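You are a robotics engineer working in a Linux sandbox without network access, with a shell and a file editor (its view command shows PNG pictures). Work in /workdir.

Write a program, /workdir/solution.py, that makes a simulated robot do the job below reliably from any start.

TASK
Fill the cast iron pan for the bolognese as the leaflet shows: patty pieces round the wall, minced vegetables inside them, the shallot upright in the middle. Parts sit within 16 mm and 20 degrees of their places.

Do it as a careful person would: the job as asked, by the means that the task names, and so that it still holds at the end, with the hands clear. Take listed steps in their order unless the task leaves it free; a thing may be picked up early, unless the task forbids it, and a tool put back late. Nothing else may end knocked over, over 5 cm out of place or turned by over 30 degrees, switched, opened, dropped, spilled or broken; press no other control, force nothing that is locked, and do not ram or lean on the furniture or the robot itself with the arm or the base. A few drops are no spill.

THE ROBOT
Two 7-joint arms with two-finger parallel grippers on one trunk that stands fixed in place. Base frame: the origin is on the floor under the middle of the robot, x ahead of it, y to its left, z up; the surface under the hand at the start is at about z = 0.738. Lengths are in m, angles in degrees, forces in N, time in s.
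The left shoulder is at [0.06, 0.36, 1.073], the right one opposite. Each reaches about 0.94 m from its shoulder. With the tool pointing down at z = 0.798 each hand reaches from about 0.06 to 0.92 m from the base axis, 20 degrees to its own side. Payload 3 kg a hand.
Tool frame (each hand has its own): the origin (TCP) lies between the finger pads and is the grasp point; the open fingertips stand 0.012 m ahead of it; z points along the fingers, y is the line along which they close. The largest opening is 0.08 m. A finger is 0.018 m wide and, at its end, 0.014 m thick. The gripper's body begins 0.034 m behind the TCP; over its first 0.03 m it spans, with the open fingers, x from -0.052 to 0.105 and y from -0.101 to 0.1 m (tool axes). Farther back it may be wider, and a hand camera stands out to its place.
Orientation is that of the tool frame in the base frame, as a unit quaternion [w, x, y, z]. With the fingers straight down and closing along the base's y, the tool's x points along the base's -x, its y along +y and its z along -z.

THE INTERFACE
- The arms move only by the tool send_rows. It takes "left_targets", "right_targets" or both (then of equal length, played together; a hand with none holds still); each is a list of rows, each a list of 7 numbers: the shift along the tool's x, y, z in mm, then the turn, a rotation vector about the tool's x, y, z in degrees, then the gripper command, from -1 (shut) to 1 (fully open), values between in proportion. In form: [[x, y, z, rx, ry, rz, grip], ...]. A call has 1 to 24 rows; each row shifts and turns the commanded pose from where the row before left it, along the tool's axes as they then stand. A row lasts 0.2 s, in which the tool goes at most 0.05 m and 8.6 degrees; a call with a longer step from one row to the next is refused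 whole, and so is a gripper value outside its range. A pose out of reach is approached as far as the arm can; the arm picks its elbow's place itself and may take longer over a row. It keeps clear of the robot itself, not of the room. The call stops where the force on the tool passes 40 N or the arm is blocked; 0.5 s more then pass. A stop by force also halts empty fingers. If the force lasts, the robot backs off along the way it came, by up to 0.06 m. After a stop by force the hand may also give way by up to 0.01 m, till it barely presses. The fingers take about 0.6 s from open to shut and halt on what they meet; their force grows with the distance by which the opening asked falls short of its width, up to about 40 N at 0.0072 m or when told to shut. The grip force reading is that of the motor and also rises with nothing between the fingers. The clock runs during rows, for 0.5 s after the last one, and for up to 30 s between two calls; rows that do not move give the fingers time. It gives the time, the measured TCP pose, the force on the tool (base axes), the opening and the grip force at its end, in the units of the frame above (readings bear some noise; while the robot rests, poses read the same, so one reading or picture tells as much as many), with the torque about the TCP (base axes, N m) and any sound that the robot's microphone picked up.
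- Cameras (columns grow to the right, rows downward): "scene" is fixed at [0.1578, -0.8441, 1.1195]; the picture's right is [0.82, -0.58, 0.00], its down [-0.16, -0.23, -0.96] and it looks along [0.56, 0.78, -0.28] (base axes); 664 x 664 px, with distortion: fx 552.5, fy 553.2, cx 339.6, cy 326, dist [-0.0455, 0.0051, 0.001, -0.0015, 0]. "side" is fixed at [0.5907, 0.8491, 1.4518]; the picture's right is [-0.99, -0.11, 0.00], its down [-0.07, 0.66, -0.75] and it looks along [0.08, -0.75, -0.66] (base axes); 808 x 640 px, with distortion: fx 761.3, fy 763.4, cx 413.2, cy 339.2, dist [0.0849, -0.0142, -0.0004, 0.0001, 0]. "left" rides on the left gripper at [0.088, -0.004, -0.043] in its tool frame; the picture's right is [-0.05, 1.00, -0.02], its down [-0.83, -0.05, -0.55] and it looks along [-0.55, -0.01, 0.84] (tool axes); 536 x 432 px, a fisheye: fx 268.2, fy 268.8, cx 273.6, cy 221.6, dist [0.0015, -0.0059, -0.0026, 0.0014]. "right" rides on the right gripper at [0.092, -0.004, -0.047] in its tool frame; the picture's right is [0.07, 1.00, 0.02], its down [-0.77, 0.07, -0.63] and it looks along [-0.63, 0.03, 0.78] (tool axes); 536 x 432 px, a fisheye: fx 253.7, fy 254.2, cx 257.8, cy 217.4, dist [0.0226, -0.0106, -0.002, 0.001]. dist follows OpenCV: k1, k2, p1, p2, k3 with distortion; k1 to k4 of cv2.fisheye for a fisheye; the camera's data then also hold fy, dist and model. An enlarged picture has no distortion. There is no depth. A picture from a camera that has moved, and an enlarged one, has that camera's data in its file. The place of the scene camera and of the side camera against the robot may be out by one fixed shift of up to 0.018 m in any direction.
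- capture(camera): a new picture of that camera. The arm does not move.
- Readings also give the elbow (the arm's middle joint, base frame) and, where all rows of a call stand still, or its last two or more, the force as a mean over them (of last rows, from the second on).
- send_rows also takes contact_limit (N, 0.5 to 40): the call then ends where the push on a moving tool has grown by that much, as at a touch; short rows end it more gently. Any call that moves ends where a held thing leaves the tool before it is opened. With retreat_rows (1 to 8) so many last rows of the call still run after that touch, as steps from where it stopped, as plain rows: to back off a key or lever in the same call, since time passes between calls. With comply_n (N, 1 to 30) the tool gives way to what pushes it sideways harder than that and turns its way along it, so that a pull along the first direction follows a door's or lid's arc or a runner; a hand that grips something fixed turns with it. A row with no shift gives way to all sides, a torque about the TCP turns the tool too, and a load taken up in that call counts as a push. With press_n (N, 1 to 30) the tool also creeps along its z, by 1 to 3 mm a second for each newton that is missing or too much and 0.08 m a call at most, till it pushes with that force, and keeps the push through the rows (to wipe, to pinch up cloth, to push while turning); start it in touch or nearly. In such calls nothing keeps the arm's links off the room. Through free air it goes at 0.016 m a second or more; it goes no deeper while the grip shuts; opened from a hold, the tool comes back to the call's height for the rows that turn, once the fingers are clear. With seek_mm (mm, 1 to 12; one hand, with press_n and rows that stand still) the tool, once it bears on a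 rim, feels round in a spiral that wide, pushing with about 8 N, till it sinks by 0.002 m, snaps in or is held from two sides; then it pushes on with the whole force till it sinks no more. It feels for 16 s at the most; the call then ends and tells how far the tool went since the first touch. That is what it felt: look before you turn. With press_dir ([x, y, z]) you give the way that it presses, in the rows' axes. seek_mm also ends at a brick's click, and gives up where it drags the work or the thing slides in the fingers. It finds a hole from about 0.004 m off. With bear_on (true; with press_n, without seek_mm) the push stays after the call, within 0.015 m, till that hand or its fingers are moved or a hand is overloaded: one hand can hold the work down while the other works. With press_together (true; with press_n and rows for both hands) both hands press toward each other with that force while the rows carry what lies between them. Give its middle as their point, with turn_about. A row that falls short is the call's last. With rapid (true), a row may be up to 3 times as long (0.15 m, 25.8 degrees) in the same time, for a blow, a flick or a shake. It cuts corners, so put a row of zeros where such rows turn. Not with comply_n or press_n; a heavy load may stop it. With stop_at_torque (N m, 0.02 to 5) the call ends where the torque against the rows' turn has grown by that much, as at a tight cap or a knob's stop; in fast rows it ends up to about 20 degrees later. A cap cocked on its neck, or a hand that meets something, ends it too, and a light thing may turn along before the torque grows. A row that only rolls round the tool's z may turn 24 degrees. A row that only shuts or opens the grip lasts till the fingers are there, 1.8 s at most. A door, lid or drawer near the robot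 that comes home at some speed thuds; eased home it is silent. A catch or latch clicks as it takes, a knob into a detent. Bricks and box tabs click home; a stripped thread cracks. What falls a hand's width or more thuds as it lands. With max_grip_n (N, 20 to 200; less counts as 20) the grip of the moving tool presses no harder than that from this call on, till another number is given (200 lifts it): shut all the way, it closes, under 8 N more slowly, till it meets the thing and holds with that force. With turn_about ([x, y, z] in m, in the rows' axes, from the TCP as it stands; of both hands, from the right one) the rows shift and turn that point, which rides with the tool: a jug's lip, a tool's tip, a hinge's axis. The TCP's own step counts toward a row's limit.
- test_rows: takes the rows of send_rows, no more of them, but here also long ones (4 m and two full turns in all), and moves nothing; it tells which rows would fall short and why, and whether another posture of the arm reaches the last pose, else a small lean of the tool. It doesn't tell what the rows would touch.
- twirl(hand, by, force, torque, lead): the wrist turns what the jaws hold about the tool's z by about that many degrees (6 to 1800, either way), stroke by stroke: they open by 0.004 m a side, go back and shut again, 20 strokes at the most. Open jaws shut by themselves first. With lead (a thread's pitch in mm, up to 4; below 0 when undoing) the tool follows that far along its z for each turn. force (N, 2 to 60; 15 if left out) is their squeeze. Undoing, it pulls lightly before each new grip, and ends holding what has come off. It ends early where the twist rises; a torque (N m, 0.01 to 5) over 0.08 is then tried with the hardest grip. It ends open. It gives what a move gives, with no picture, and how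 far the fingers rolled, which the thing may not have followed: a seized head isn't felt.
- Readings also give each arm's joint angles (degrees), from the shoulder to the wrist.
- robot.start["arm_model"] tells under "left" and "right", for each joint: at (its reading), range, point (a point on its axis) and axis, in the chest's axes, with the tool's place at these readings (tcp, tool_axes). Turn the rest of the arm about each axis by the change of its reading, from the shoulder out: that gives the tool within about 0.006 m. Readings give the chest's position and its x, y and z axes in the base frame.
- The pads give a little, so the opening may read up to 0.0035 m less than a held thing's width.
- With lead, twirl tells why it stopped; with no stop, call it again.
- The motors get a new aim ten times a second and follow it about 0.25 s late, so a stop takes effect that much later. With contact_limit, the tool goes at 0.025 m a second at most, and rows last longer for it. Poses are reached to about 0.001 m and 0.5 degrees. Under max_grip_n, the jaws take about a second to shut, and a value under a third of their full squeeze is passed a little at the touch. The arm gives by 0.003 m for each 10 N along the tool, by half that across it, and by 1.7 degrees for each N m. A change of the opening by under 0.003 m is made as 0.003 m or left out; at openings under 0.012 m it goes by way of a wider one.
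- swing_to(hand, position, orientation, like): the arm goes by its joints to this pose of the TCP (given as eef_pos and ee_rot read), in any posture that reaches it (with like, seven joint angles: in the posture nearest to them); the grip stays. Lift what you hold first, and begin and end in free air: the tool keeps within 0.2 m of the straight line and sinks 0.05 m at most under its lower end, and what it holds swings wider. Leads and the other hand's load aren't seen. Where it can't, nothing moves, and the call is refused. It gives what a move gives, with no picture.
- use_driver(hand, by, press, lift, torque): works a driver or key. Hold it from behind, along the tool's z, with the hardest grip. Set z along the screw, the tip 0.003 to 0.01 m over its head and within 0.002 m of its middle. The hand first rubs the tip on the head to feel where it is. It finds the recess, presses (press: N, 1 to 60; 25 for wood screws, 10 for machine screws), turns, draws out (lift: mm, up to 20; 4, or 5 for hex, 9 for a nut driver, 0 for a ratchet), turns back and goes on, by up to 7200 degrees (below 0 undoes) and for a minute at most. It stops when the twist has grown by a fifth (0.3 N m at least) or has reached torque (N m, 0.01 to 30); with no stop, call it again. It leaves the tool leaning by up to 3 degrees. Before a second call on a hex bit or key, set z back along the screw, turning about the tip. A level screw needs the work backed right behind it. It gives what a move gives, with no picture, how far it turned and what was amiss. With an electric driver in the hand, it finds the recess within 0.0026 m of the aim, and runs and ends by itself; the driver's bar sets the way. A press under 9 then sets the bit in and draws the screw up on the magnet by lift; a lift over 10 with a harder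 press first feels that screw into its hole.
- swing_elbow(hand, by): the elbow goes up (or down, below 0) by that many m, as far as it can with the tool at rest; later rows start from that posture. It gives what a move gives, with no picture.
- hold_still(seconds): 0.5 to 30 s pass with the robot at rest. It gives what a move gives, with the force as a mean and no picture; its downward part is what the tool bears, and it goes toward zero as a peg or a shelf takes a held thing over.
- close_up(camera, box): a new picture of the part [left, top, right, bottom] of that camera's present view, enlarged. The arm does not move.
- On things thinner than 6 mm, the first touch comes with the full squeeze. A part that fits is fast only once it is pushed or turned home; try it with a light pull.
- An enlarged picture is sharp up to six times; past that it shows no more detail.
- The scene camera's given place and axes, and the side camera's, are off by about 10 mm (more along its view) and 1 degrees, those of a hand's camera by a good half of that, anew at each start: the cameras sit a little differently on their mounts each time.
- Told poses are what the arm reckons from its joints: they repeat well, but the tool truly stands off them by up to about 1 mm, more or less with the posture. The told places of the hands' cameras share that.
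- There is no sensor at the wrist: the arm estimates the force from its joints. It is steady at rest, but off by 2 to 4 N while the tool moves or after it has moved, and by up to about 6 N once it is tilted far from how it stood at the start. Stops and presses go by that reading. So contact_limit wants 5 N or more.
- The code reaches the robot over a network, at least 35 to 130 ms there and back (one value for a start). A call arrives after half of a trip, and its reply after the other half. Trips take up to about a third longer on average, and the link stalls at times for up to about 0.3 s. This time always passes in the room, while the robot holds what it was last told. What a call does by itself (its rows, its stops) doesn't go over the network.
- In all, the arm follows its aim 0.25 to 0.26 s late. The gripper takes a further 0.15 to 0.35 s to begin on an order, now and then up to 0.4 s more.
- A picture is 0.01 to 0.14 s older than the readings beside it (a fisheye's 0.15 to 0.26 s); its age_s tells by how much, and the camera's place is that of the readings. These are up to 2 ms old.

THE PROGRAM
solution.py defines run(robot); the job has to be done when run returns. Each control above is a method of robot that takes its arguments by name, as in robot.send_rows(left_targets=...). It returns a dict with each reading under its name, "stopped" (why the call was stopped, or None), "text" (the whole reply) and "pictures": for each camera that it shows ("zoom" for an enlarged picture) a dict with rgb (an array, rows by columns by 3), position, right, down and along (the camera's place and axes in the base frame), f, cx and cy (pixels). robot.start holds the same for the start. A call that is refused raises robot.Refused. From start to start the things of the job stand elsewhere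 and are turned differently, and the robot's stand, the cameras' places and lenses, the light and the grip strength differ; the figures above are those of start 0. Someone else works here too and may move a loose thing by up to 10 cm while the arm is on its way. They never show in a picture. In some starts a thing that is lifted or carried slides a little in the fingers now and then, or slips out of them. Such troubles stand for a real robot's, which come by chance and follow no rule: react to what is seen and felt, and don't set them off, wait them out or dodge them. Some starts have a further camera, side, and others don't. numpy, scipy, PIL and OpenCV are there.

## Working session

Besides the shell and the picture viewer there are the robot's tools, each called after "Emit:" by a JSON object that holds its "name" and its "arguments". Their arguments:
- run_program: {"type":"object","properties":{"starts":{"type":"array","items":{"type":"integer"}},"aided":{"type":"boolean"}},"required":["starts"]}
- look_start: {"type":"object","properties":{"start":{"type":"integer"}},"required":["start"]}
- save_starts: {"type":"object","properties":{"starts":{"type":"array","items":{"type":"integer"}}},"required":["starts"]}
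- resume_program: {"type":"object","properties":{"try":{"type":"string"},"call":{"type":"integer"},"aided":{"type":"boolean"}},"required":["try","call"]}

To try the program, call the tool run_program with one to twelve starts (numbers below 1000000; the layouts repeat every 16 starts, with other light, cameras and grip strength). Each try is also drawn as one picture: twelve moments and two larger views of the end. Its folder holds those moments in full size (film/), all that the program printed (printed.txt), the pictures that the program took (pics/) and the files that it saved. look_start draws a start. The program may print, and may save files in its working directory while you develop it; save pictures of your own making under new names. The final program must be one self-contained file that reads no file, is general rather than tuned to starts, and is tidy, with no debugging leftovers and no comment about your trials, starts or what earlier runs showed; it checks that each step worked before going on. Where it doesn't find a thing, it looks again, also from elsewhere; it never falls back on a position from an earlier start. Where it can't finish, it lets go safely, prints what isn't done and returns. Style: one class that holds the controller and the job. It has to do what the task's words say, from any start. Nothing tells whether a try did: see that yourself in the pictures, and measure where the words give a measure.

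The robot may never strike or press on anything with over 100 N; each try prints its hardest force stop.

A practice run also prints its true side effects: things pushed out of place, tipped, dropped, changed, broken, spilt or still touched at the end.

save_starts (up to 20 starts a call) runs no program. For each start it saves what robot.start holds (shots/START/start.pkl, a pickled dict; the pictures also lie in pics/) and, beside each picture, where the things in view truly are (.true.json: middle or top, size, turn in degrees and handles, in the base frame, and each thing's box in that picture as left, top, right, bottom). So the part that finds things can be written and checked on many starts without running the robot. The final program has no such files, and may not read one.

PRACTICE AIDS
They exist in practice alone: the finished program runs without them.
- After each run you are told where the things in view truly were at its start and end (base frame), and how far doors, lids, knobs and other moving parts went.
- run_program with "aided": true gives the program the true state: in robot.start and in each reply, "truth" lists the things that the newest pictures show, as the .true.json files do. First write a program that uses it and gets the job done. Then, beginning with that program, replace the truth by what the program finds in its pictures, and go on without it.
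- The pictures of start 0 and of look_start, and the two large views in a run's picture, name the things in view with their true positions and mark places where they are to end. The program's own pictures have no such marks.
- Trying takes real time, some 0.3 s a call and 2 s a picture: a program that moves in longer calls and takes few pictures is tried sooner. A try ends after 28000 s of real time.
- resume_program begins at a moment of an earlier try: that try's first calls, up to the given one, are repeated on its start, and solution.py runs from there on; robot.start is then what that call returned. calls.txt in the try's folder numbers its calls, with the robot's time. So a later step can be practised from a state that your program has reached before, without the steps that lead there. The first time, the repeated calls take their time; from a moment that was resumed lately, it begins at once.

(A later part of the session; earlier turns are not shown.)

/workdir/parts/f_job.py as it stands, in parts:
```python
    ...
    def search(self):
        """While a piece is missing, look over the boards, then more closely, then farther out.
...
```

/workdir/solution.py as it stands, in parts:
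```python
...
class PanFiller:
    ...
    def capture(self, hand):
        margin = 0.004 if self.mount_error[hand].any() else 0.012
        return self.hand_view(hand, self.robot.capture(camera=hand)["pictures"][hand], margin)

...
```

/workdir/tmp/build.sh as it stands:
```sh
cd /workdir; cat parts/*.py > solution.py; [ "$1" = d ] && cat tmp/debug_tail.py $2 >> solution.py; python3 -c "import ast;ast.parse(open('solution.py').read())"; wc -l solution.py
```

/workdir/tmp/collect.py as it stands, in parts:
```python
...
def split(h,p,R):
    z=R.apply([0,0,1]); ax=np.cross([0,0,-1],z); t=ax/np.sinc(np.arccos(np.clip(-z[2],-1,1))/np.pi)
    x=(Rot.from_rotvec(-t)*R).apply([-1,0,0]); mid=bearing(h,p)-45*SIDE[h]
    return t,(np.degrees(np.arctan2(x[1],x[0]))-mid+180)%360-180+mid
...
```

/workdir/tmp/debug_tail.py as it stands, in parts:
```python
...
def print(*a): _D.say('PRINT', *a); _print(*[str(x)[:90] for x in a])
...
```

View /workdir/tmp/a.png

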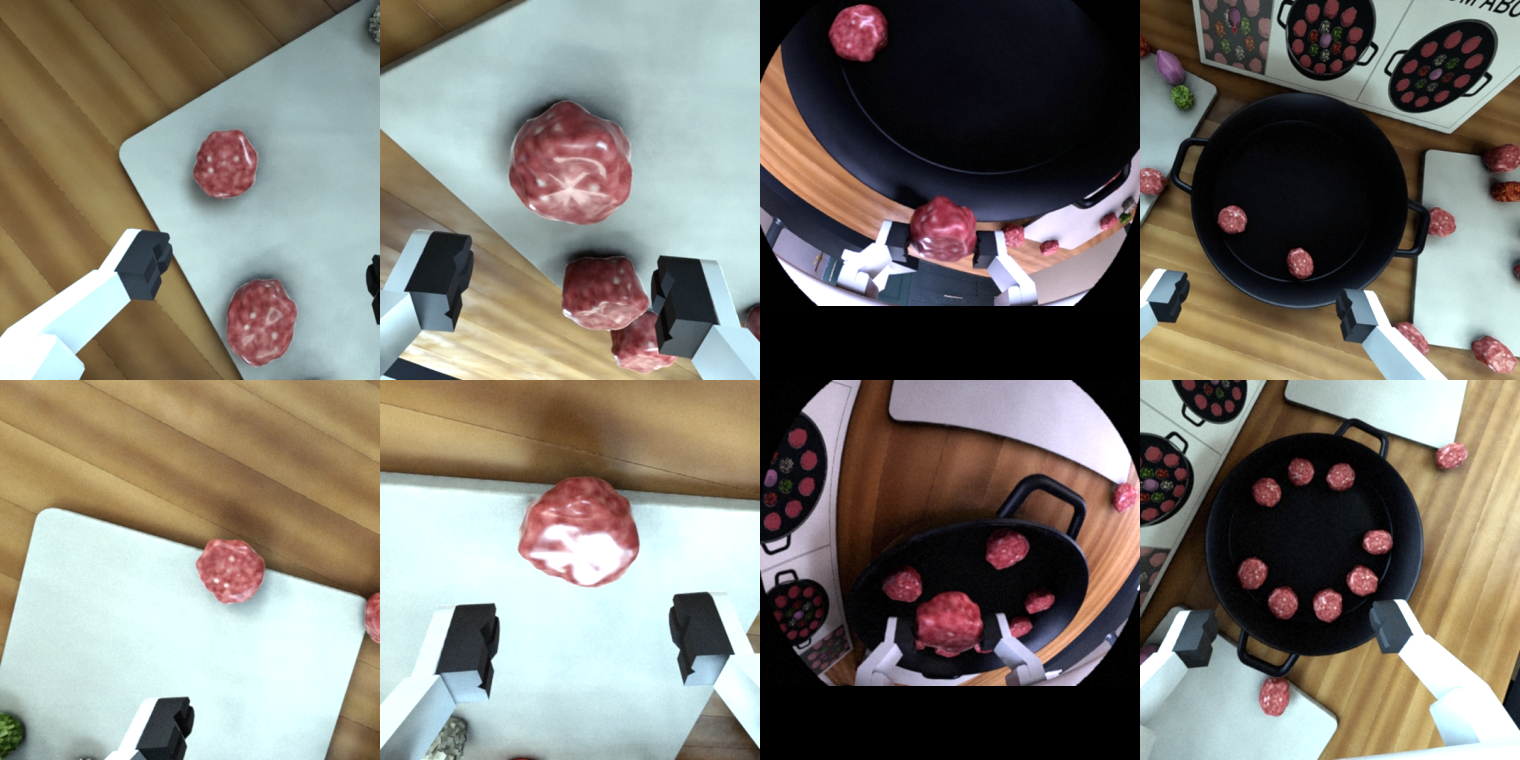

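```bash
cd /workdir; sh tmp/build.sh; cat > tmp/t_pinch.py <<'E'
import glob,re,sys,numpy as np
from collections import defaultdict
D=[.298,.301,.293,.281,.272,.275,.3,.263,.287,.284,.278,.286,.296,.268,.278,.271]
rows=defaultdict(list)
for f in sorted(glob.glob('runs/0[2-9][0-9]_start*/log.txt')):
    if int(f[5:8])<int(sys.argv[1]): continue
    st=int(re.search(r'start(\d+)',f).group(1)); kind=None; stops=0
    for l in open(f):
        w=l.split()
        if len(w)<2: continue
        if w[1]=='TAKE': kind=w[3]; stops=0; lean=float(re.search(r'lean (\d+)',l).group(1))
        if w[1]=='STOP' and 'left the tool' in l: stops+=1
        if w[1]=='PINCH':
            m=[(float(a.split(':')[0]),float(a.split(':')[1][:-1])) for a in w[3:] if a.endswith('m')]
            if m: rows[kind if kind in('patty','shallot') else 'veg'].append((st%16,float(w[2]),m[0][0],m[0][1],len(m),m[-1][0],m[-1][1],stops,lean,st))
for k,r in rows.items():
    r=np.array(r); print(k,len(r),'first force pct',np.percentile(r[:,3],[1,5,25,50,75,95,99,100]),'last',np.percentile(r[:,6],[1,5,50,95,99,100]))
    one=r[r[:,4]==1]
    print('  stop share by last force',[(a,int(s.sum()),round((r[s,7]>0).mean(),2)) for a in np.arange(0.6,3.2,0.2).round(1) for s in [(r[:,6]>=a-.01)&(r[:,6]<a+0.19)] if s.any()])
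    for L in np.argsort(D):
        q=r[r[:,0]==L]
        if len(q): print('  L',L,D[L],len(q),'aim',np.median(q[:,1]).round(1),q[:,1].min(),'first F',np.percentile(q[:,3],[5,50,95,100]).round(1),'open-aim',np.percentile(q[:,2]-q[:,1],[5,50,95]).round(1))
E
python3 tmp/t_pinch.py 22 | sed 's/np.float64//g'; grep -l "broken" runs/*/printed.txt | head
```

```text
1452 solution.py
shallot 44 first force pct [1.    1.2   1.775 2.6   3.125 3.5   4.284 4.8  ] last [1.2   1.415 2.6   3.5   4.284 4.8  ]
  stop share by last force [((1.2), 2, (0.0)), ((1.4), 4, (0.0)), ((1.6), 3, (0.0)), ((1.8), 5, (0.0)), ((2.0), 2, (0.0)), ((2.2), 2, (0.0)), ((2.4), 3, (0.0)), ((2.6), 4, (0.0)), ((2.8), 5, (0.0)), ((3.0), 3, (0.33))]
  L 7 0.263 2 aim 30.2 30.0 first F [2.5 2.6 2.8 2.8] open-aim [0.5 0.6 0.7]
  L 13 0.268 2 aim 30.7 30.7 first F [1.5 1.8 2.1 2.1] open-aim [0.9 1.  1. ]
  L 15 0.271 1 aim 31.1 31.1 first F [3.2 3.2 3.2 3.2] open-aim [0.6 0.6 0.6]
  L 4 0.272 4 aim 30.9 30.8 first F [2.8 3.2 3.2 3.2] open-aim [0.7 0.9 1. ]
  L 5 0.275 3 aim 31.4 31.3 first F [1.3 1.8 3.4 3.6] open-aim [0.7 0.9 0.9]
  L 10 0.278 3 aim 31.7 31.7 first F [1.9 2.2 2.7 2.7] open-aim [0.9 1.  1.1]
  L 14 0.278 2 aim 32.0 31.9 first F [1.1 1.8 2.5 2.6] open-aim [0.6 0.6 0.7]
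  L 3 0.281 7 aim 32.2 32.0 first F [2.4 3.3 4.4 4.8] open-aim [0.5 0.7 1. ]
  L 9 0.284 2 aim 32.7 32.6 first F [1.  1.1 1.2 1.2] open-aim [0.9 0.9 1. ]
  L 11 0.286 2 aim 32.8 32.7 first F [1.6 2.4 3.1 3.2] open-aim [0.3 0.6 0.9]
  L 8 0.287 2 aim 33.1 33.1 first F [1.6 2.  2.5 2.6] open-aim [0.6 0.8 0.9]
  L 2 0.293 3 aim 33.7 33.6 first F [1.4 1.6 2.  2. ] open-aim [0.8 0.8 1.2]
  L 12 0.296 2 aim 33.8 33.7 first F [2.5 2.6 2.7 2.7] open-aim [1.  1.  1.1]
  L 0 0.298 3 aim 34.0 33.9 first F [2.8 3.  3.4 3.5] open-aim [0.6 0.7 1. ]
  L 6 0.3 2 aim 34.4 34.4 first F [1.8 2.4 3.1 3.2] open-aim [0.5 0.7 0.9]
  L 1 0.301 4 aim 34.6 34.5 first F [1.7 2.2 2.7 2.8] open-aim [0.6 0.8 1. ]
patty 494 first force pct [0.493 0.8   1.4   1.9   2.4   3.035 3.6   3.9  ] last [1.193 1.265 1.9   3.035 3.6   3.9  ]
  stop share by last force [((1.0), 5, (0.0)), ((1.2), 36, (0.0)), ((1.4), 69, (0.01)), ((1.6), 68, (0.07)), ((1.8), 74, (0.18)), ((2.0), 68, (0.29)), ((2.2), 48, (0.4)), ((2.4), 43, (0.44)), ((2.6), 27, (0.26)), ((2.8), 22, (0.5)), ((3.0), 16, (0.56))]
  L 7 0.263 31 aim 35.5 35.5 first F [0.8 1.7 2.4 2.6] open-aim [0.3 0.7 1. ]
  L 13 0.268 20 aim 36.3 36.3 first F [1.3 2.2 2.8 2.8] open-aim [0.3 0.6 1. ]
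  L 15 0.271 21 aim 36.8 36.8 first F [1.1 1.5 2.2 2.5] open-aim [0.3 0.6 0.8]
  L 4 0.272 31 aim 36.6 36.5 first F [1.2 2.4 3.4 3.5] open-aim [0.6 0.8 1.2]
  L 5 0.275 33 aim 37.1 37.0 first F [0.7 1.8 3.1 3.4] open-aim [0.2 0.6 1. ]
  L 10 0.278 42 aim 37.7 37.5 first F [0.7 1.6 2.4 3. ] open-aim [0.5 0.7 1.1]
  L 14 0.278 30 aim 37.8 37.7 first F [1.  1.8 2.7 3. ] open-aim [0.2 0.7 1. ]
  L 3 0.281 50 aim 38.1 37.8 first F [1.  2.1 3.5 3.7] open-aim [-0.1  0.4  1. ]
  L 9 0.284 20 aim 38.7 38.6 first F [0.5 1.1 1.8 2.1] open-aim [0.6 0.6 0.9]
  L 11 0.286 33 aim 39.1 38.7 first F [0.9 1.9 2.6 2.8] open-aim [0.2 0.5 1.1]
  L 8 0.287 20 aim 39.2 39.2 first F [0.8 1.8 2.5 2.8] open-aim [0.2 0.4 0.7]
  L 2 0.293 41 aim 39.8 39.7 first F [0.9 1.9 2.7 3.4] open-aim [0.3 0.7 1.1]
  L 12 0.296 31 aim 40.0 39.9 first F [0.4 2.  3.4 3.6] open-aim [0.3 0.7 1.3]
  L 0 0.298 31 aim 40.2 40.2 first F [0.8 2.3 3.4 3.9] open-aim [0.3 0.6 0.9]
  L 6 0.3 20 aim 40.8 40.7 first F [1.2 2.  2.9 3. ] open-aim [0.6 0.7 1.1]
  L 1 0.301 40 aim 40.9 40.8 first F [1.5 2.  2.6 2.9] open-aim [0.1 0.6 0.9]
veg 284 first force pct [0.483 0.6   0.9   1.1   1.4   1.9   2.6   3.   ] last [0.9   1.    1.4   1.985 2.6   3.   ]
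  stop share by last force [((0.8), 11, (0.36)), ((1.0), 27, (0.22)), ((1.2), 96, (0.27)), ((1.4), 67, (0.28)), ((1.6), 42, (0.45)), ((1.8), 26, (0.19)), ((2.0), 10, (0.4)), ((2.2), 1, (0.0)), ((2.6), 2, (1.0)), ((2.8), 1, (0.0)), ((3.0), 1, (1.0))]
  L 7 0.263 12 aim 26.4 26.3 first F [0.6 1.  1.8 2. ] open-aim [-0.1  0.3  0.7]
  L 13 0.268 12 aim 26.9 26.9 first F [0.5 1.  1.7 1.9] open-aim [-0.1  0.5  0.7]
  L 15 0.271 6 aim 27.2 27.2 first F [0.7 1.1 1.3 1.3] open-aim [0.  0.6 0.9]
  L 4 0.272 24 aim 27.0 27.0 first F [0.7 1.4 2.  2.2] open-aim [0.  0.5 1.1]
  L 5 0.275 20 aim 27.5 27.4 first F [0.6 1.  1.3 1.4] open-aim [0.4 0.6 0.9]
  L 10 0.278 25 aim 27.9 27.8 first F [0.6 1.1 1.7 1.7] open-aim [0.  0.4 0.7]
  L 14 0.278 12 aim 28.0 27.9 first F [0.9 1.1 1.4 1.5] open-aim [0.1 0.3 0.6]
  L 3 0.281 35 aim 28.2 28.0 first F [0.9 1.4 1.9 1.9] open-aim [-0.   0.3  0.6]
  L 9 0.284 12 aim 28.6 28.6 first F [0.7 0.8 1.2 1.3] open-aim [0.3 0.7 0.7]
  L 11 0.286 18 aim 29.0 28.6 first F [0.5 1.1 1.2 1.4] open-aim [-0.1  0.3  0.6]
  L 8 0.287 12 aim 29.0 29.0 first F [0.7 1.  1.2 1.3] open-aim [0.1 0.2 0.4]
  L 2 0.293 25 aim 29.4 29.4 first F [0.6 0.9 1.4 1.5] open-aim [-0.1  0.5  0.7]
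  L 12 0.296 12 aim 29.6 29.6 first F [1.  1.2 1.3 1.4] open-aim [0.3 0.6 0.8]
  L 0 0.298 21 aim 29.8 20.7 first F [0.9 1.5 2.6 3. ] open-aim [0.2 0.5 1. ]
  L 6 0.3 13 aim 30.1 30.1 first F [0.7 1.  2.4 2.9] open-aim [0.1 0.3 0.9]
  L 1 0.301 25 aim 30.3 30.2 first F [0.7 1.2 1.9 2.1] open-aim [-0.1  0.2  0.9]
```

```bash
cd /workdir; cat > tmp/exp_head.py <<'E'
import numpy as np, time
class X:
    def __init__(s, robot):
        s.r, s.s = robot, robot.start
        s.h = min(("left", "right"), key=lambda h: s.s[h + "_eef_pos"][2])
    def w(s): return 1000 * s.s[s.h + "_gripper_width"]
    def f(s): return s.s[s.h + "_finger_force"]
    def go(s, mm, quiet=False, rows=None, **o):
        t = s.s["time"]
        s.s = s.r.send_rows(**{s.h + "_targets": rows or [[0, 0, 0, 0, 0, 0, mm / 40 - 1]]}, **o)
        if not quiet: print(f"ask {mm:.2f} -> {s.w():.1f} {s.f():.1f}N dt {s.s['time'] - t:.1f}", "STOP" if s.s["stopped"] else "")
    def trace(s, n):
        out = []
        for _ in range(n):
            q = s.r.test_rows(**{s.h + "_targets": [[0, 0, 0, 0, 0, 0, 0]]})
            if s.h + "_gripper_width" not in q: q = s.r.capture(camera=s.h)
            if s.h + "_gripper_width" not in q: print(list(q)); return
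            s.s = q; out.append(f"{q['time']:.1f}:{s.w():.1f}/{s.f():.1f}")
        print("   ", *out)
    def hold(s, t=0.5):
        s.s = s.r.hold_still(seconds=t); print(f"   hold {s.w():.1f} {s.f():.1f}N", "STOP" if s.s["stopped"] else "")
E
cat tmp/exp_head.py - > solution.py <<'E'
def run(robot):
    x = X(robot)
    for _ in range(4): x.go(x.w() - 2.055)
    print(x.s["text"][:1500])
    x.trace(14); x.hold()
E
python3 - <<'E'
import glob,re,numpy as np
a=[];b=[]
for f in sorted(glob.glob('runs/042_start*/log.txt')):
    for l in open(f):
        w=l.split()
        if len(w)<2: continue
        if w[1]=='TAKE': stops=0; kind=w[3]
        if w[1]=='STOP' and 'left the tool' in l: stops+=1
        if w[1]=='PINCH' and kind=='patty' and sum(x.endswith('m') for x in w[3:])==1:
            v=[tuple(map(float,x.rstrip('m').split(':'))) for x in w[3:-1]]
            (a if stops else b).append((round(v[-3][0]-v[-1][0],1),v[-1][1]))
print(sorted(a)); print(np.percentile(np.array(b)[:,0],[0,5,50,95,100]))
E
```

```text
[(1.8, 2.0), (2.0, 1.9), (2.0, 1.9), (2.0, 1.9), (2.0, 1.9), (2.0, 2.1), (2.0, 2.1), (2.0, 2.2), (2.0, 2.2), (2.0, 2.2), (2.0, 2.2), (2.0, 2.3), (2.0, 2.3), (2.0, 2.5), (2.0, 2.9), (2.0, 3.6), (2.1, 1.8), (2.1, 2.2), (2.2, 2.0), (2.2, 2.1), (2.2, 2.3), (2.2, 2.5), (2.2, 3.0), (2.3, 2.8), (2.3, 3.6), (2.4, 2.2), (2.4, 3.4)]
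[1.8  2.08 2.4  2.66 2.8 ]
```

Emit:
{"name": "resume_program", "arguments": {"try": "047_start12012", "call": 147}}

```text
start 12012: the program ran to its end; ended at 254 s after 7 calls; force stops 0; side effects: patty broken; picture: runs/049_start12012/film.png
truly, at the start (base frame, m): cast iron pan middle [0.691, -0.165, 0.777], turned -86.0 degrees; patty piece middle [0.553, -0.395, 0.763], turned 98.0 degrees; patty piece middle [0.615, 0.248, 0.768], turned 82.0 degrees; patty piece middle [0.577, -0.517, 0.768], turned -65.0 degrees; patty piece middle [0.636, 0.056, 0.768], turned -42.0 degrees; patty piece middle [0.713, -0.544, 0.768], turned 122.0 degrees; patty piece middle [0.553, 0.08, 0.768], turned -108.0 degrees; patty piece middle [0.733, -0.381, 0.768], turned 83.0 degrees; patty piece middle [0.677, 0.208, 0.768], turned -29.0 degrees; patty piece middle [0.864, -0.452, 0.768], turned -165.0 degrees; patty piece middle [0.571, 0.156, 0.768], turned 40.0 degrees; minced carrot portion middle [0.843, 0.172, 0.766], turned 178.0 degrees; minced celery portion middle [0.782, 0.064, 0.766], turned 167.0 degrees; minced onion portion middle [0.768, -0.539, 0.766], turned 0.0 degrees; minced carrot portion middle [0.818, -0.474, 0.766], turned 17.0 degrees; minced celery portion middle [0.761, -0.605, 0.766], turned 176.0 degrees
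truly, at the end (base frame, m): cast iron pan middle [0.691, -0.165, 0.777], turned -86.0 degrees; patty piece middle [0.553, -0.395, 0.763], turned 98.0 degrees; patty piece middle [0.615, 0.247, 0.768], turned 82.0 degrees; patty piece middle [0.577, -0.517, 0.768], turned -65.0 degrees; patty piece middle [0.636, 0.056, 0.768], turned -42.0 degrees; patty piece middle [0.713, -0.544, 0.768], turned 122.0 degrees; patty piece middle [0.553, 0.08, 0.768], turned -108.0 degrees; patty piece middle [0.733, -0.381, 0.768], turned 83.0 degrees; patty piece middle [0.625, -0.087, 0.764], turned -59.0 degrees; patty piece middle [0.864, -0.452, 0.768], turned -165.0 degrees; patty piece middle [0.571, 0.156, 0.768], turned 40.0 degrees; minced carrot portion middle [0.843, 0.172, 0.766], turned 178.0 degrees; minced celery portion middle [0.782, 0.064, 0.766], turned 167.0 degrees; minced onion portion middle [0.768, -0.539, 0.766], turned 0.0 degrees; minced carrot portion middle [0.818, -0.474, 0.766], turned 17.0 degrees; minced celery portion middle [0.761, -0.605, 0.766], turned 176.0 degrees
ask 49.55 -> 48.4 0.1N dt 1.3 
ask 46.34 -> 45.5 0.1N dt 1.4 
ask 43.45 -> 42.6 0.1N dt 1.3 
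ask 40.55 -> 35.1 15.3N dt 1.0 STOP
time: 252.7
left_eef_pos: [0.6131, 0.245, 0.7789]
left_ee_rot: [0.021, 0.905, 0.423, -0.047]
left_force: [-0.4, -0.8, 0.6]
left_mean force: [-0.44, -0.79, 0.69]
left_torque: [0.2, -0.1, -0.03]
left_gripper_width: 0.0351
left_finger_force: 15.3
left_joint angles: [1.9, 33.0, 8.7, 120.4, 0.6, 30.0, -121.0]
left_elbow: [0.2999, 0.3391, 1.294]
right_eef_pos: [0.4191, -0.5122, 0.9992]
right_ee_rot: [0.0, 0.849, -0.529, 0.001]
right_force: [-0.3, -0.1, 1.1]
right_mean force: [-0.32, -0.14, 1.1]
right_torque: [0.09, -0.04, 0.18]
right_gripper_width: 0.08
right_finger_force: 0.0
right_joint angles: [-35.4, -22.5, 12.6, 153.1, 6.4, 48.9, -144.0]
right_elbow: [0.0332, -0.3181, 1.3961]
left joints allow a turn about the tool's z of: [120.0, -280.0]
chest position: [-0.0, -0.0001, 1.073]
chest axes: [[1.0, 0.0, 0.0], [0.0, 1.0, 0.0], [0.0, 0.0, 1.0]]
stopped in row 1 (left hand): the held thing left the tool; the commanded pose is now the measured one
['stopped', 'text', 'taken', 'pictures']
   hold 40.6 0.0N
```

```bash
cd /workdir; sh tmp/build.sh; for d in runs/00* runs/01[0-6]*; do echo -n "$(basename $d):$(wc -c < $d/printed.txt) "; done; echo; ls tmp/*.md tmp/*.txt *.md 2>/dev/null; for n in 003 004 005 006; do for d in runs/${n}_*; do echo "== $d"; head -c 1300 $d/printed.txt; done; done
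```

```text
1452 solution.py
002_start0:3558 004_start0:0 004_start5:0 005_start0:2853 006_start16:6378 007_start32:0 008_start32:0 009_start16:216 009_start32:216 015_start160:60 015_start161:0 015_start162:0 015_start163:0 015_start164:56 015_start165:0 015_start166:0 015_start167:0 015_start168:0 015_start169:60 015_start170:0 015_start171:119 016_start172:0 016_start173:0 016_start174:0 016_start175:57 
== runs/003_*
== runs/004_start0
== runs/004_start5
== runs/005_start0
right [0.706 0.001 0.9  ] [0.7051, -0.0004, 0.8968] None
above 14.3 [0.7061, 0.0012, 0.7705] [-0.9, 0.3, 1.1] 0.04 0.1
right [0.706 0.001 0.74 ] [0.7061, 0.0018, 0.7551] stopped in row 14 (right hand): the force on the tool changed by as much as was asked; the commanded pose now lies on the row's line, as far along as the tool got
floor 17.7 [0.7061, 0.0018, 0.7551] [-0.8, 0.7, 1.0] 0.04 0.2
time: 17.7
left_eef_pos: [0.4878, 0.3561, 1.082]
left_ee_rot: [0.001, 0.0, 1.0, 0.0]
left_force: [-0.8, 0.2, -0.7]
left_torque: [-0.01, -0.13, -0.01]
left_gripper_width: 0.08
left_finger_force: 0.1
le
up20 19.1 [0.7054, 0.0013, 0.775] [-0.9, 0.1, 0.3] 0.04 0.1
right [0.603 0.001 0.75 ] [0.6032, 0.0013, 0.7627] stopped in row 14 (right hand): the force on the tool changed by as much as was asked; the commanded pose now lies on the row's line, as far along as the tool got
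rim 27.8 [0.6032, 0.0013, 0.7627] [-0.6, 0.3, 1.7] 0.0 30.7
[0.05, -0.1, 0.08]
right [0.603 0.001 0.75 ] [0.603, 0.0007, 0.7627] stopped in row 16 (right hand): the force on the tool changed by as much as was asked; the commanded pose now lies on the row's line, as far along as the tool got
rim 38.2 [0.603, 0.0007, 0.7627] [0.9, -0.9, 1.0] 0.0 30.9
[0.15, 0.09, 0.01]
right [ 0.45 -0.1   0.74] [0.4498, -0.099, 0.75] stopped in == runs/006_start16
patty piece 3 45.0/44.5/0.1 44.0/44.0/0.1 43.0/43.1/0.1 42.0/42.0/0.0 41.0/40.9/0.1 40.0/39.8/0.1 39.0/38.6/0.1 38.0/37.5/0.1 37.0/37.0/0.1 36.0/36.1/0.1 35.0/35.0/0.0 34.0/34.2/0.1 33.0/33.0/0.1 32.0/32.2/0.1 31.0/31.4/0.1 t 23.1
  lift 29.7 [0.5504, -0.2511, 0.8287] [0.8, 0.6, -0.6] 0.0314 0.0
  held 36.3 [0.5504, -0.2511, 0.8288] [1.0, 0.6, -0.6] 0.0314 0.1
patty piece 5 45.0/45.1/0.1 44.0/44.2/0.0 43.0/43.1/0.1 42.0/42.3/1.2 41.5/41.7/1.4 41.0/41.4/2.5 40.5/41.2/2.3 40.0/40.9/3.7 39.5/40.6/2.6 39.0/40.6/4.6 38.5/39.8/7.1 t 17.8
  lift 65.3 [0.6821, -0.4118, 0.8285] [0.1, -1.0, -0.5] 0.0398 6.6
  held 71.9 [0.6821, -0.4117, 0.8284] [0.1, -1.0, -0.4] 0.0398 6.8
patty piece 7 45.0/45.4/0.0 44.0/44.2/0.1 43.0/43.4/0.1 42.0/42.6/0.7 41.5/42.0/1.2 41.0/41.2/3.1 40.5/40.3/0.7 40.0/40.6/1.2 39.5/40.0/2.4 39.0/39.8/3.3 38.5/34.7/16.3 t 19.2
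  lift 102.2 [0.8219, -0.355, 0.8295] [-0.3, -0.4, -0.6] 0.0386 0.1
  held 108.8 [0.8219, -0.355, 0.8295] [-0.5, -0.3, -0.7] 0.0386 0.0
right [ 0.822 -0.355  0.77 ] [0.8224, -0.355, 0.7789] stopped in row 4 (right hand): the force on the tool passed its limit at 40 N (the readings are from after the stop); the commanded pose is now the measured one
patty piece 9 45.0/45.4/0.3 44.0/44.2/0.1 43.0/43.4/0.3 42.0/42.3/0.7 41.5/41.7/0.2 40.5/40.9/1.1 40.head: cannot open 'runs/003_*/printed.txt' for reading: No such file or directory
```

```bash
cd /workdir; tail -c +1250 runs/006_start16/printed.txt | grep -v "lift\|held" | cut -c1-330; cat runs/006_start16/solution.py | grep -n -i -A14 "def .*grip\|def .*fine\|def .*open" | head -50; python3 - <<'E'
import glob,re,numpy as np
from collections import defaultdict
K=defaultdict(list)
for f in sorted(glob.glob('runs/0*_start*/log.txt')):
    for l in open(f):
        w=l.split()
        if len(w)<2: continue
        if w[1]=='TAKE': kind=w[3] if w[3] in('patty','shallot') else 'veg'
        if w[1]=='PINCH':
            m=[tuple(map(float,x.rstrip('m').split(':'))) for x in w[3:-1] if x.endswith('m')]
            for a,b in zip(m,m[1:]):
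                if a[1]>0.35 and a[0]-b[0]>0.3: K[kind].append((a[0]-b[0],b[1]-a[1]))
for k,v in K.items():
    v=np.array(v); print(k,len(v),v.mean(0),v[:,1].sum()/v[:,0].sum())
E
```

```text
4/0.3 42.0/42.3/0.7 41.5/41.7/0.2 40.5/40.9/1.1 40.0/40.3/2.0 39.5/39.8/0.0 38.5/38.1/5.2 38.0/38.6/2.7 37.5/38.4/2.6 37.0/36.7/1.0 36.5/36.7/1.9 36.0/36.7/5.5 35.5/38.1/4.3 35.0/36.4/6.5 34.5/36.4/7.9 34.0/36.1/8.8 33.5/38.1/0.0 32.5/35.3/11.2 t 31.7
patty piece 11 45.0/44.8/0.1 44.0/43.7/0.1 43.0/43.4/0.1 42.0/42.3/0.0 41.0/36.7/15.2 t 8.9
left [0.641 0.331 0.77 ] [0.6412, 0.33, 0.7778] stopped in row 4 (left hand): the force on the tool passed its limit at 40 N (the readings are from after the stop); the commanded pose is now the measured one
patty piece 13 45.0/44.5/0.0 44.0/44.5/0.1 43.0/42.6/0.0 42.0/42.6/0.2 41.0/40.0/3.7 40.5/40.6/1.9 40.0/40.6/2.5 39.5/37.8/22.9 t 14.1
left [0.624 0.263 0.77 ] [0.6257, 0.2631, 0.7794] stopped in row 4 (left hand): the force on the tool passed its limit at 40 N (the readings are from after the stop); the commanded pose is now the measured one
minced carrot portion 6 34.0/33.6/0.1 33.0/32.5/0.1 32.0/31.6/0.1 31.0/31.4/0.5 30.0/27.7/3.4 29.5/28.6/3.2 29.0/28.6/2.9 28.5/23.5/12.3 t 17.8
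minced onion portion 14 34.0/33.9/0.0 33.0/33.3/0.2 32.0/32.5/0.0 31.0/31.4/0.7 30.5/30.8/0.8 30.0/30.0/1.3 29.5/29.4/1.6 29.0/29.1/2.0 28.5/28.8/0.1 27.5/23.8/16.0 t 20.8
loop 300.7 [0.5495, 0.3502, 0.9501] [0.5, -0.1, 0.3] 0.0798 0.1
loop 311.1 [0.5498, 0.35, 0.9499] [3.2, -1.2, -0.1] 0.0798 0.0
rest 312.6 [0.5494, 0.35, 0.9497] [3.3, -1.0, -0.3] 0.0798 0.1
[0.002, -0.001, 1.0, 0.0]
loop 322.8 [0.5494, 0.3498, 0.9502] [-0.1, -0.6, -1.5] 0.0798 0.0
rest 324.4 [0.5493, 0.3497, 0.9498] [-0.3, -0.8, -1.9] 0.0798 0.1
[-0.001, 0.0, 1.0, -0.001]
loop 336.1 [0.5497, 0.3498, 0.9502] [-0.2, -0.2, 0.3] 0.0798 0.0
rest 337.6 [0.5495, 0.3497, 0.9497] [0.4, 0.2, 0.9] 0.0798 0.0
[0.001, -0.001, 1.0, 0.0]
{'stopped': None, 'text': 'left hand would fall short: row 2 (row 2: the arm is stretched; short by 0.102 m and 0.0 degrees; no clear posture reaches the last pose from here)', 'left hand would fall short': 'row 2 (row 2: the arm is stretched; short by 0.102 m and 0.0 degrees; no clear posture reaches the last pose from here)', 
37:    def say(s,h,tag): print(tag,s.s['time'],s.s[h+'_eef_pos'],s.s[h+'_force'],s.s[h+'_gripper_width'],s.s[h+'_finger_force'])
38-    def shot(s,h,tag,box=None):
39-        o=s.r.capture(camera=h)['pictures'][h] if box is None else s.r.close_up(camera=h,box=[int(b) for b in box])['pictures']['zoom']
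40-        s.log.append(dict(hand=h,tag=tag,zoom=box is not None,box=box,pic=o,state={k:v for k,v in s.s.items() if k not in('pictures','text')}))
41-    def zoom(s,h,tag,X,half):
42-        c=s.cam(h) if h in s.mount else s.r.start['pictures'][h]
43-        u,v=proj(c,np.array(X))[0]; H,W=c['rgb'].shape[:2]
44-        u=np.clip(u,half,W-half); v=np.clip(v,half,H-half)
45-        s.shot(h,tag,[u-half,v-half,u+half,v+half])
46:    def save(s): pickle.dump(dict(log=s.log,truth=s.r.start['truth'],start=dict(s.r.start)),open('data.pkl','wb'))
47-def run(robot):
48-    c=C(robot)
49-    T=robot.start['truth']; pan=T[0]['centre']
50-    def setw(h,ws,**kw):
51-        c.s=robot.send_rows(**{h+'_targets':[[0,0,0,0,0,0,w/0.04-1] for w in ws]},**kw)
52-        return c.s[h+'_gripper_width'],c.s[h+'_finger_force']
53-    def test(h,p,size,F,name,R=ori(0)):
54-        c.move(h,p+[0,0,0.1],R); c.move(h,p+[0,0,0.04],R,g=(size+0.014)/0.04-1)
55-        c.zoom(h,'piece',p,100)
56-        c.move(h,p,R,g=(size+0.014)/0.04-1)
57-        w=size+0.003; log=[]; t0=c.s['time']
58-        a=setw(h,[w],max_grip_n=20)
59-        while a[1]<F and w>size-0.012:
60-            w-=0.0005 if a[1]>0.5 else 0.001
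patty 68 [0.50441176 0.76176471] 1.510204081632651
veg 200 [0.5685 0.443 ] 0.7792436235708002
shallot 13 [0.65384615 0.57692308] 0.8823529411764709
```

```bash
cd /workdir; cat tmp/exp_head.py - > tmp/exp_sweep.py <<'E'
def run(robot):
    x = X(robot)
    aim0 = x.w() - 12
    for d in np.arange(2.4, -2.5, -0.3):
        out = []
        for _ in range(6):
            x.go(aim0 + d + 7, True); x.go(aim0 + d + 3, True)
            if x.s["stopped"]: x.s = robot.hold_still(seconds=1)
            b, fb = x.w(), x.f()
            x.go(b - 2.055, True); st = "S" if x.s["stopped"] else ""; w1, f1 = x.w(), x.f()
            x.s = robot.hold_still(seconds=0.5)
            out.append(f"{b:.1f}/{fb:.1f}>{w1:.1f}/{f1:.1f}{st}>{x.f():.1f}")
            if max(f1, x.f()) > 7: break
        print(f"{d:+.1f}", *out)
        if max(f1, x.f()) > 7: break
E
cp tmp/exp_sweep.py solution.py
```

```text
(no output)
```

Emit:
{"name": "resume_program", "arguments": {"try": "047_start12012", "call": 147}}

```text
start 12012: the program ran to its end; ended at 475 s after 192 calls; force stops 0; side effects: patty broken; picture: runs/050_start12012/film.png
truly, at the start (base frame, m): cast iron pan middle [0.691, -0.165, 0.777], turned -86.0 degrees; patty piece middle [0.553, -0.395, 0.763], turned 98.0 degrees; patty piece middle [0.615, 0.248, 0.768], turned 82.0 degrees; patty piece middle [0.577, -0.517, 0.768], turned -65.0 degrees; patty piece middle [0.636, 0.056, 0.768], turned -42.0 degrees; patty piece middle [0.713, -0.544, 0.768], turned 122.0 degrees; patty piece middle [0.553, 0.08, 0.768], turned -108.0 degrees; patty piece middle [0.733, -0.381, 0.768], turned 83.0 degrees; patty piece middle [0.677, 0.208, 0.768], turned -29.0 degrees; patty piece middle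 [0.864, -0.452, 0.768], turned -165.0 degrees; patty piece middle [0.571, 0.156, 0.768], turned 40.0 degrees; minced carrot portion middle [0.843, 0.172, 0.766], turned 178.0 degrees; minced celery portion middle [0.782, 0.064, 0.766], turned 167.0 degrees; minced onion portion middle [0.768, -0.539, 0.766], turned 0.0 degrees; minced carrot portion middle [0.818, -0.474, 0.766], turned 17.0 degrees; minced celery portion middle [0.761, -0.605, 0.766], turned 176.0 degrees
truly, at the end (base frame, m): cast iron pan middle [0.691, -0.165, 0.777], turned -86.0 degrees; patty piece middle [0.553, -0.395, 0.763], turned 98.0 degrees; patty piece middle [0.615, 0.247, 0.768], turned 82.0 degrees; patty piece middle [0.577, -0.517, 0.768], turned -65.0 degrees; patty piece middle [0.636, 0.056, 0.768], turned -42.0 degrees; patty piece middle [0.713, -0.544, 0.768], turned 122.0 degrees; patty piece middle [0.553, 0.08, 0.768], turned -108.0 degrees; patty piece middle [0.733, -0.381, 0.768], turned 83.0 degrees; patty piece middle [0.625, -0.087, 0.764], turned -59.0 degrees; patty piece middle [0.864, -0.452, 0.768], turned -165.0 degrees; patty piece middle [0.571, 0.156, 0.768], turned 40.0 degrees; minced carrot portion middle [0.843, 0.172, 0.766], turned 178.0 degrees; minced celery portion middle [0.782, 0.064, 0.766], turned 167.0 degrees; minced onion portion middle [0.768, -0.539, 0.766], turned 0.0 degrees; minced carrot portion middle [0.818, -0.474, 0.766], turned 17.0 degrees; minced celery portion middle [0.761, -0.605, 0.766], turned 176.0 degrees
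+2.4 44.4/0.1>41.8/0.5>0.8 44.7/0.0>41.8/0.4>0.3 44.9/0.0>42.0/0.6>0.6 45.2/0.0>42.3/0.8>0.2 45.2/0.0>42.3/0.0>0.1 45.2/0.1>42.3/0.3>0.1
+2.1 44.4/0.0>41.5/0.7>0.9 44.7/0.0>41.8/0.6>0.3 44.7/0.1>42.0/0.2>0.5 44.9/0.1>42.0/0.8>0.7 45.2/0.0>42.3/0.6>0.3 44.1/0.0>41.5/0.7>0.9
+1.8 44.7/0.1>41.8/0.9>0.1 44.7/0.0>41.8/0.7>0.8 43.8/0.0>41.2/1.7>1.3 44.4/0.0>41.5/1.7>0.7 44.7/0.1>41.8/0.6>0.6 44.7/0.1>42.0/0.1>0.4
+1.5 44.1/0.1>41.5/1.7>1.5 44.4/0.0>41.5/0.7>0.7 43.8/0.0>41.2/1.0>1.1 44.1/0.2>41.5/0.7>1.2 44.4/0.0>41.8/0.8>1.1 43.8/0.0>41.2/1.7>2.0
+1.2 44.1/0.1>41.5/1.3>0.8 43.5/0.0>41.2/2.2>2.1 44.1/0.1>41.5/1.4>1.2 43.5/0.0>40.9/2.1>1.5 44.1/0.1>41.5/0.5>1.7 43.5/0.0>40.9/1.7>2.2
+0.9 44.1/0.1>41.5/1.4>1.6 43.5/0.0>40.9/2.2>2.5 44.1/0.0>41.5/1.7>1.3 43.5/0.0>40.9/1.7>2.1 44.1/0.0>41.5/1.6>0.8 43.5/0.0>40.9/2.0>2.8
+0.6 42.9/0.0>40.6/2.9S>2.3 42.6/0.1>40.6/2.7S>3.8 43.5/0.1>41.2/1.4>2.1 43.2/0.1>40.9/3.3>2.4 42.9/0.0>40.6/3.0S>3.6 43.5/0.0>41.2/1.7>1.6
+0.3 43.2/0.0>40.9/2.8S>1.9 42.9/0.0>40.9/1.9>2.6 42.9/0.1>40.6/2.7S>2.7 42.6/0.1>40.6/3.0S>2.6 42.6/0.1>40.6/3.3S>3.1 42.6/0.1>35.1/14.4S>0.1
```

```bash
cd /workdir; cat tmp/exp_head.py - > tmp/exp_sweep.py <<'E'
def run(robot):
    from collections import defaultdict
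    x = X(robot)
    aim0 = x.w() - 12
    T = defaultdict(list); end = False
    for d in np.arange(1.8, -4.5, -0.3):
        for _ in range(6):
            x.go(aim0 + d + 7, True); x.go(aim0 + d + 3, True)
            if x.s["stopped"]: x.s = robot.hold_still(seconds=1)
            b, fb = x.w(), x.f()
            x.go(b - 2.055, True); st = bool(x.s["stopped"]); w1, f1 = x.w(), x.f()
            x.s = robot.hold_still(seconds=0.5)
            if max(f1, x.f(), fb) > 7: print("HARD", b, fb, w1, f1, st, x.w(), x.f()); end = True; break
            T[round(b, 1)].append((fb, w1, f1, x.f(), st))
        if end: break
    print(x.h, "aim", round(aim0, 1))
    for b in sorted(T, reverse=True):
        v = np.array(T[b]); print(b, "n", len(v), "fb %.2f w %.1f f %.2f %.2f stop %.1f" % tuple(v.mean(0)), "min f", v[:, 3].min())
E
cp tmp/exp_sweep.py solution.py
```

```text
(no output)
```

Emit:
{"name": "resume_program", "arguments": {"try": "047_start12012", "call": 507}}

```text
start 12012: the program ran to its end; ended at 1368 s after 468 calls; force stops 0; side effects: patty broken; patty broken; portion carrot broken; portion carrot is still touched; picture: runs/051_start12012/film.png
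truly, at the start (base frame, m): cast iron pan middle [0.691, -0.165, 0.777], turned -86.0 degrees; patty piece middle [0.553, -0.395, 0.763], turned 98.0 degrees; patty piece middle [0.615, 0.248, 0.768], turned 82.0 degrees; patty piece middle [0.577, -0.517, 0.768], turned -65.0 degrees; patty piece middle [0.636, 0.056, 0.768], turned -42.0 degrees; patty piece middle [0.713, -0.544, 0.768], turned 122.0 degrees; patty piece middle [0.553, 0.08, 0.768], turned -108.0 degrees; patty piece middle [0.733, -0.381, 0.768], turned 83.0 degrees; patty piece middle [0.677, 0.208, 0.768], turned -29.0 degrees; patty piece middle [0.864, -0.452, 0.768], turned -165.0 degrees; patty piece middle [0.571, 0.156, 0.768], turned 40.0 degrees; minced carrot portion middle [0.843, 0.172, 0.766], turned 178.0 degrees; minced celery portion middle [0.782, 0.064, 0.766], turned 167.0 degrees; minced onion portion middle [0.768, -0.539, 0.766], turned 0.0 degrees; minced carrot portion middle [0.818, -0.474, 0.766], turned 17.0 degrees; minced celery portion middle [0.761, -0.605, 0.766], turned 176.0 degrees
truly, at the end (base frame, m): cast iron pan middle [0.691, -0.165, 0.777], turned -86.0 degrees; patty piece middle [0.641, -0.249, 0.764], turned 77.0 degrees; patty piece middle [0.601, -0.205, 0.764], turned 73.0 degrees; patty piece middle [0.761, -0.244, 0.764], turned 26.0 degrees; patty piece middle [0.788, -0.125, 0.764], turned -81.0 degrees; patty piece middle [0.748, -0.072, 0.764], turned 152.0 degrees; patty piece middle [0.593, -0.142, 0.764], turned -128.0 degrees; patty piece middle [0.701, -0.267, 0.764], turned 93.0 degrees; patty piece middle [0.625, -0.087, 0.764], turned -59.0 degrees; patty piece middle [0.789, -0.189, 0.764], turned -166.0 degrees; patty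 piece middle [0.688, -0.058, 0.764], turned 18.0 degrees; minced carrot portion middle [0.843, 0.172, 0.766], turned 178.0 degrees; minced celery portion middle [0.782, 0.064, 0.766], turned 167.0 degrees; minced onion portion middle [0.768, -0.539, 0.766], turned 0.0 degrees; minced carrot portion middle [0.818, -0.474, 0.766], turned 15.0 degrees; minced celery portion middle [0.735, -0.184, 0.763], turned -144.0 degrees
HARD 28.7 0.0 21.2 15.7 True 26.4 0.6
right aim 29.8
34.8 n 12 fb 0.06 w 31.9 f 0.07 0.07 stop 0.0 min f 0.0
33.9 n 18 fb 0.06 w 30.7 f 0.05 0.07 stop 0.0 min f 0.0
33.6 n 1 fb 0.00 w 30.7 f 0.40 0.50 stop 0.0 min f 0.5
33.3 n 2 fb 0.05 w 30.7 f 1.10 1.50 stop 0.0 min f 1.2
33.1 n 1 fb 0.20 w 30.7 f 1.80 1.50 stop 0.0 min f 1.5
32.8 n 3 fb 0.07 w 30.4 f 2.03 2.53 stop 0.0 min f 1.7
32.5 n 13 fb 0.05 w 30.4 f 3.35 3.48 stop 0.0 min f 2.7
32.2 n 6 fb 0.07 w 30.2 f 3.45 3.15 stop 0.0 min f 2.7
31.9 n 7 fb 0.06 w 29.9 f 3.54 3.47 stop 0.0 min f 3.1
31.6 n 4 fb 0.08 w 29.5 f 3.25 3.20 stop 0.0 min f 2.8
31.3 n 9 fb 0.04 w 28.8 f 2.20 1.57 stop 0.1 min f 0.0
30.7 n 2 fb 0.05 w 28.4 f 3.05 3.10 stop 0.0 min f 2.9
30.4 n 9 fb 0.06 w 28.4 f 3.28 3.32 stop 0.0 min f 3.0
30.2 n 7 fb 0.06 w 28.1 f 3.14 3.39 stop 0.0 min f 2.7
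29.9 n 4 fb 0.03 w 27.8 f 2.92 3.22 stop 0.0 min f 2.8
29.6 n 9 fb 0.07 w 27.5 f 3.38 3.09 stop 0.0 min f 2.8
29.3 n 2 fb 0.05 w 27.1 f 3.10 3.45 stop 0.0 min f 3.4
29.0 n 5 fb 0.04 w 26.6 f 3.68 2.60 stop 1.0 min f 0.2
28.7 n 2 fb 0.05 w 26.7 f 3.50 3.05 stop 1.0 min f 3.0
```

Emit:
{"name": "resume_program", "arguments": {"try": "047_start12012", "call": 660}}

```text
start 12012: the program ran to its end; ended at 1265 s after 180 calls; force stops 0; side effects: patty broken; patty broken; portion onion broken; picture: runs/052_start12012/film.png
truly, at the start (base frame, m): cast iron pan middle [0.691, -0.165, 0.777], turned -86.0 degrees; patty piece middle [0.553, -0.395, 0.763], turned 98.0 degrees; patty piece middle [0.615, 0.248, 0.768], turned 82.0 degrees; patty piece middle [0.577, -0.517, 0.768], turned -65.0 degrees; patty piece middle [0.636, 0.056, 0.768], turned -42.0 degrees; patty piece middle [0.713, -0.544, 0.768], turned 122.0 degrees; patty piece middle [0.553, 0.08, 0.768], turned -108.0 degrees; patty piece middle [0.733, -0.381, 0.768], turned 83.0 degrees; patty piece middle [0.677, 0.208, 0.768], turned -29.0 degrees; patty piece middle [0.864, -0.452, 0.768], turned -165.0 degrees; patty piece middle [0.571, 0.156, 0.768], turned 40.0 degrees; minced carrot portion middle [0.843, 0.172, 0.766], turned 178.0 degrees; minced celery portion middle [0.782, 0.064, 0.766], turned 167.0 degrees; minced onion portion middle [0.768, -0.539, 0.766], turned 0.0 degrees; minced carrot portion middle [0.818, -0.474, 0.766], turned 17.0 degrees; minced celery portion middle [0.761, -0.605, 0.766], turned 176.0 degrees
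truly, at the end (base frame, m): cast iron pan middle [0.691, -0.165, 0.777], turned -86.0 degrees; patty piece middle [0.641, -0.249, 0.764], turned 77.0 degrees; patty piece middle [0.601, -0.205, 0.764], turned 73.0 degrees; patty piece middle [0.761, -0.244, 0.764], turned 26.0 degrees; patty piece middle [0.788, -0.125, 0.764], turned -81.0 degrees; patty piece middle [0.748, -0.072, 0.764], turned 152.0 degrees; patty piece middle [0.593, -0.142, 0.764], turned -128.0 degrees; patty piece middle [0.701, -0.267, 0.764], turned 93.0 degrees; patty piece middle [0.625, -0.087, 0.764], turned -59.0 degrees; patty piece middle [0.789, -0.189, 0.764], turned -166.0 degrees; patty piece middle [0.688, -0.058, 0.764], turned 18.0 degrees; minced carrot portion middle [0.689, -0.119, 0.763], turned -113.0 degrees; minced celery portion middle [0.651, -0.145, 0.763], turned 107.0 degrees; minced onion portion middle [0.656, -0.19, 0.763], turned 35.0 degrees; minced carrot portion middle [0.697, -0.21, 0.763], turned 36.0 degrees; minced celery portion middle [0.735, -0.184, 0.763], turned -144.0 degrees
HARD 32.2 0.1 23.5 11.1 False 30.4 0.3
left aim 29.8
34.8 n 12 fb 0.04 w 31.9 f 0.07 0.07 stop 0.0 min f 0.0
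34.5 n 1 fb 0.00 w 31.6 f 0.40 0.60 stop 0.0 min f 0.6
34.2 n 3 fb 0.13 w 31.4 f 1.03 0.97 stop 0.0 min f 0.5
33.9 n 6 fb 0.10 w 31.1 f 1.05 0.85 stop 0.0 min f 0.7
33.6 n 5 fb 0.06 w 30.9 f 0.94 0.82 stop 0.0 min f 0.4
33.3 n 5 fb 0.06 w 30.7 f 0.90 1.02 stop 0.0 min f 0.4
33.1 n 5 fb 0.04 w 30.3 f 0.66 0.86 stop 0.0 min f 0.5
32.8 n 4 fb 0.05 w 30.2 f 0.90 1.00 stop 0.0 min f 0.8
32.5 n 3 fb 0.03 w 29.8 f 1.50 1.20 stop 0.0 min f 0.9
```

Emit:
{"name": "resume_program", "arguments": {"try": "047_start12012", "call": 767}}

```text
start 12012: the program ran to its end; ended at 1504 s after 244 calls; force stops 0; side effects: patty broken; patty broken; shallot is still touched; picture: runs/053_start12012/film.png
truly, at the start (base frame, m): cast iron pan middle [0.691, -0.165, 0.777], turned -86.0 degrees; patty piece middle [0.553, -0.395, 0.763], turned 98.0 degrees; patty piece middle [0.615, 0.248, 0.768], turned 82.0 degrees; patty piece middle [0.577, -0.517, 0.768], turned -65.0 degrees; patty piece middle [0.636, 0.056, 0.768], turned -42.0 degrees; patty piece middle [0.713, -0.544, 0.768], turned 122.0 degrees; patty piece middle [0.553, 0.08, 0.768], turned -108.0 degrees; patty piece middle [0.733, -0.381, 0.768], turned 83.0 degrees; patty piece middle [0.677, 0.208, 0.768], turned -29.0 degrees; patty piece middle [0.864, -0.452, 0.768], turned -165.0 degrees; patty piece middle [0.571, 0.156, 0.768], turned 40.0 degrees; minced carrot portion middle [0.843, 0.172, 0.766], turned 178.0 degrees; minced celery portion middle [0.782, 0.064, 0.766], turned 167.0 degrees; minced onion portion middle [0.768, -0.539, 0.766], turned 0.0 degrees; minced carrot portion middle [0.818, -0.474, 0.766], turned 17.0 degrees; minced celery portion middle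 [0.761, -0.605, 0.766], turned 176.0 degrees
truly, at the end (base frame, m): cast iron pan middle [0.691, -0.165, 0.777], turned -86.0 degrees; patty piece middle [0.641, -0.249, 0.764], turned 77.0 degrees; patty piece middle [0.601, -0.205, 0.764], turned 73.0 degrees; patty piece middle [0.761, -0.244, 0.764], turned 26.0 degrees; patty piece middle [0.788, -0.125, 0.764], turned -81.0 degrees; patty piece middle [0.748, -0.072, 0.764], turned 152.0 degrees; patty piece middle [0.593, -0.142, 0.764], turned -128.0 degrees; patty piece middle [0.701, -0.267, 0.764], turned 93.0 degrees; patty piece middle [0.789, -0.189, 0.764], turned -166.0 degrees; minced carrot portion middle [0.689, -0.119, 0.763], turned -113.0 degrees; minced celery portion middle [0.651, -0.145, 0.763], turned 107.0 degrees; minced onion portion middle [0.656, -0.19, 0.763], turned 35.0 degrees; minced carrot portion middle [0.697, -0.21, 0.763], turned 36.0 degrees; minced celery portion middle [0.735, -0.184, 0.763], turned -144.0 degrees; minced onion portion middle [0.729, -0.137, 0.763], turned -38.0 degrees; peeled shallot middle [0.817, 0.095, 0.78], turned -133.0 degrees
HARD 35.7 0.6 32.2 30.6 True 32.2 29.9
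left aim 34.1
38.9 n 12 fb 0.06 w 36.0 f 0.05 0.05 stop 0.0 min f 0.0
38.6 n 4 fb 0.00 w 35.7 f 0.33 0.33 stop 0.0 min f 0.1
38.3 n 4 fb 0.03 w 35.4 f 0.80 0.47 stop 0.0 min f 0.2
38.0 n 5 fb 0.06 w 35.4 f 1.12 1.12 stop 0.0 min f 1.0
37.7 n 3 fb 0.00 w 35.1 f 1.73 1.40 stop 0.0 min f 1.0
37.4 n 5 fb 0.04 w 35.1 f 2.24 2.16 stop 0.0 min f 1.4
37.1 n 3 fb 0.07 w 34.8 f 2.90 2.63 stop 0.0 min f 2.4
36.8 n 24 fb 0.06 w 34.8 f 3.58 3.56 stop 0.1 min f 2.7
```

```bash
cd /workdir; sh tmp/build.sh
```

```text
1452 solution.py
```

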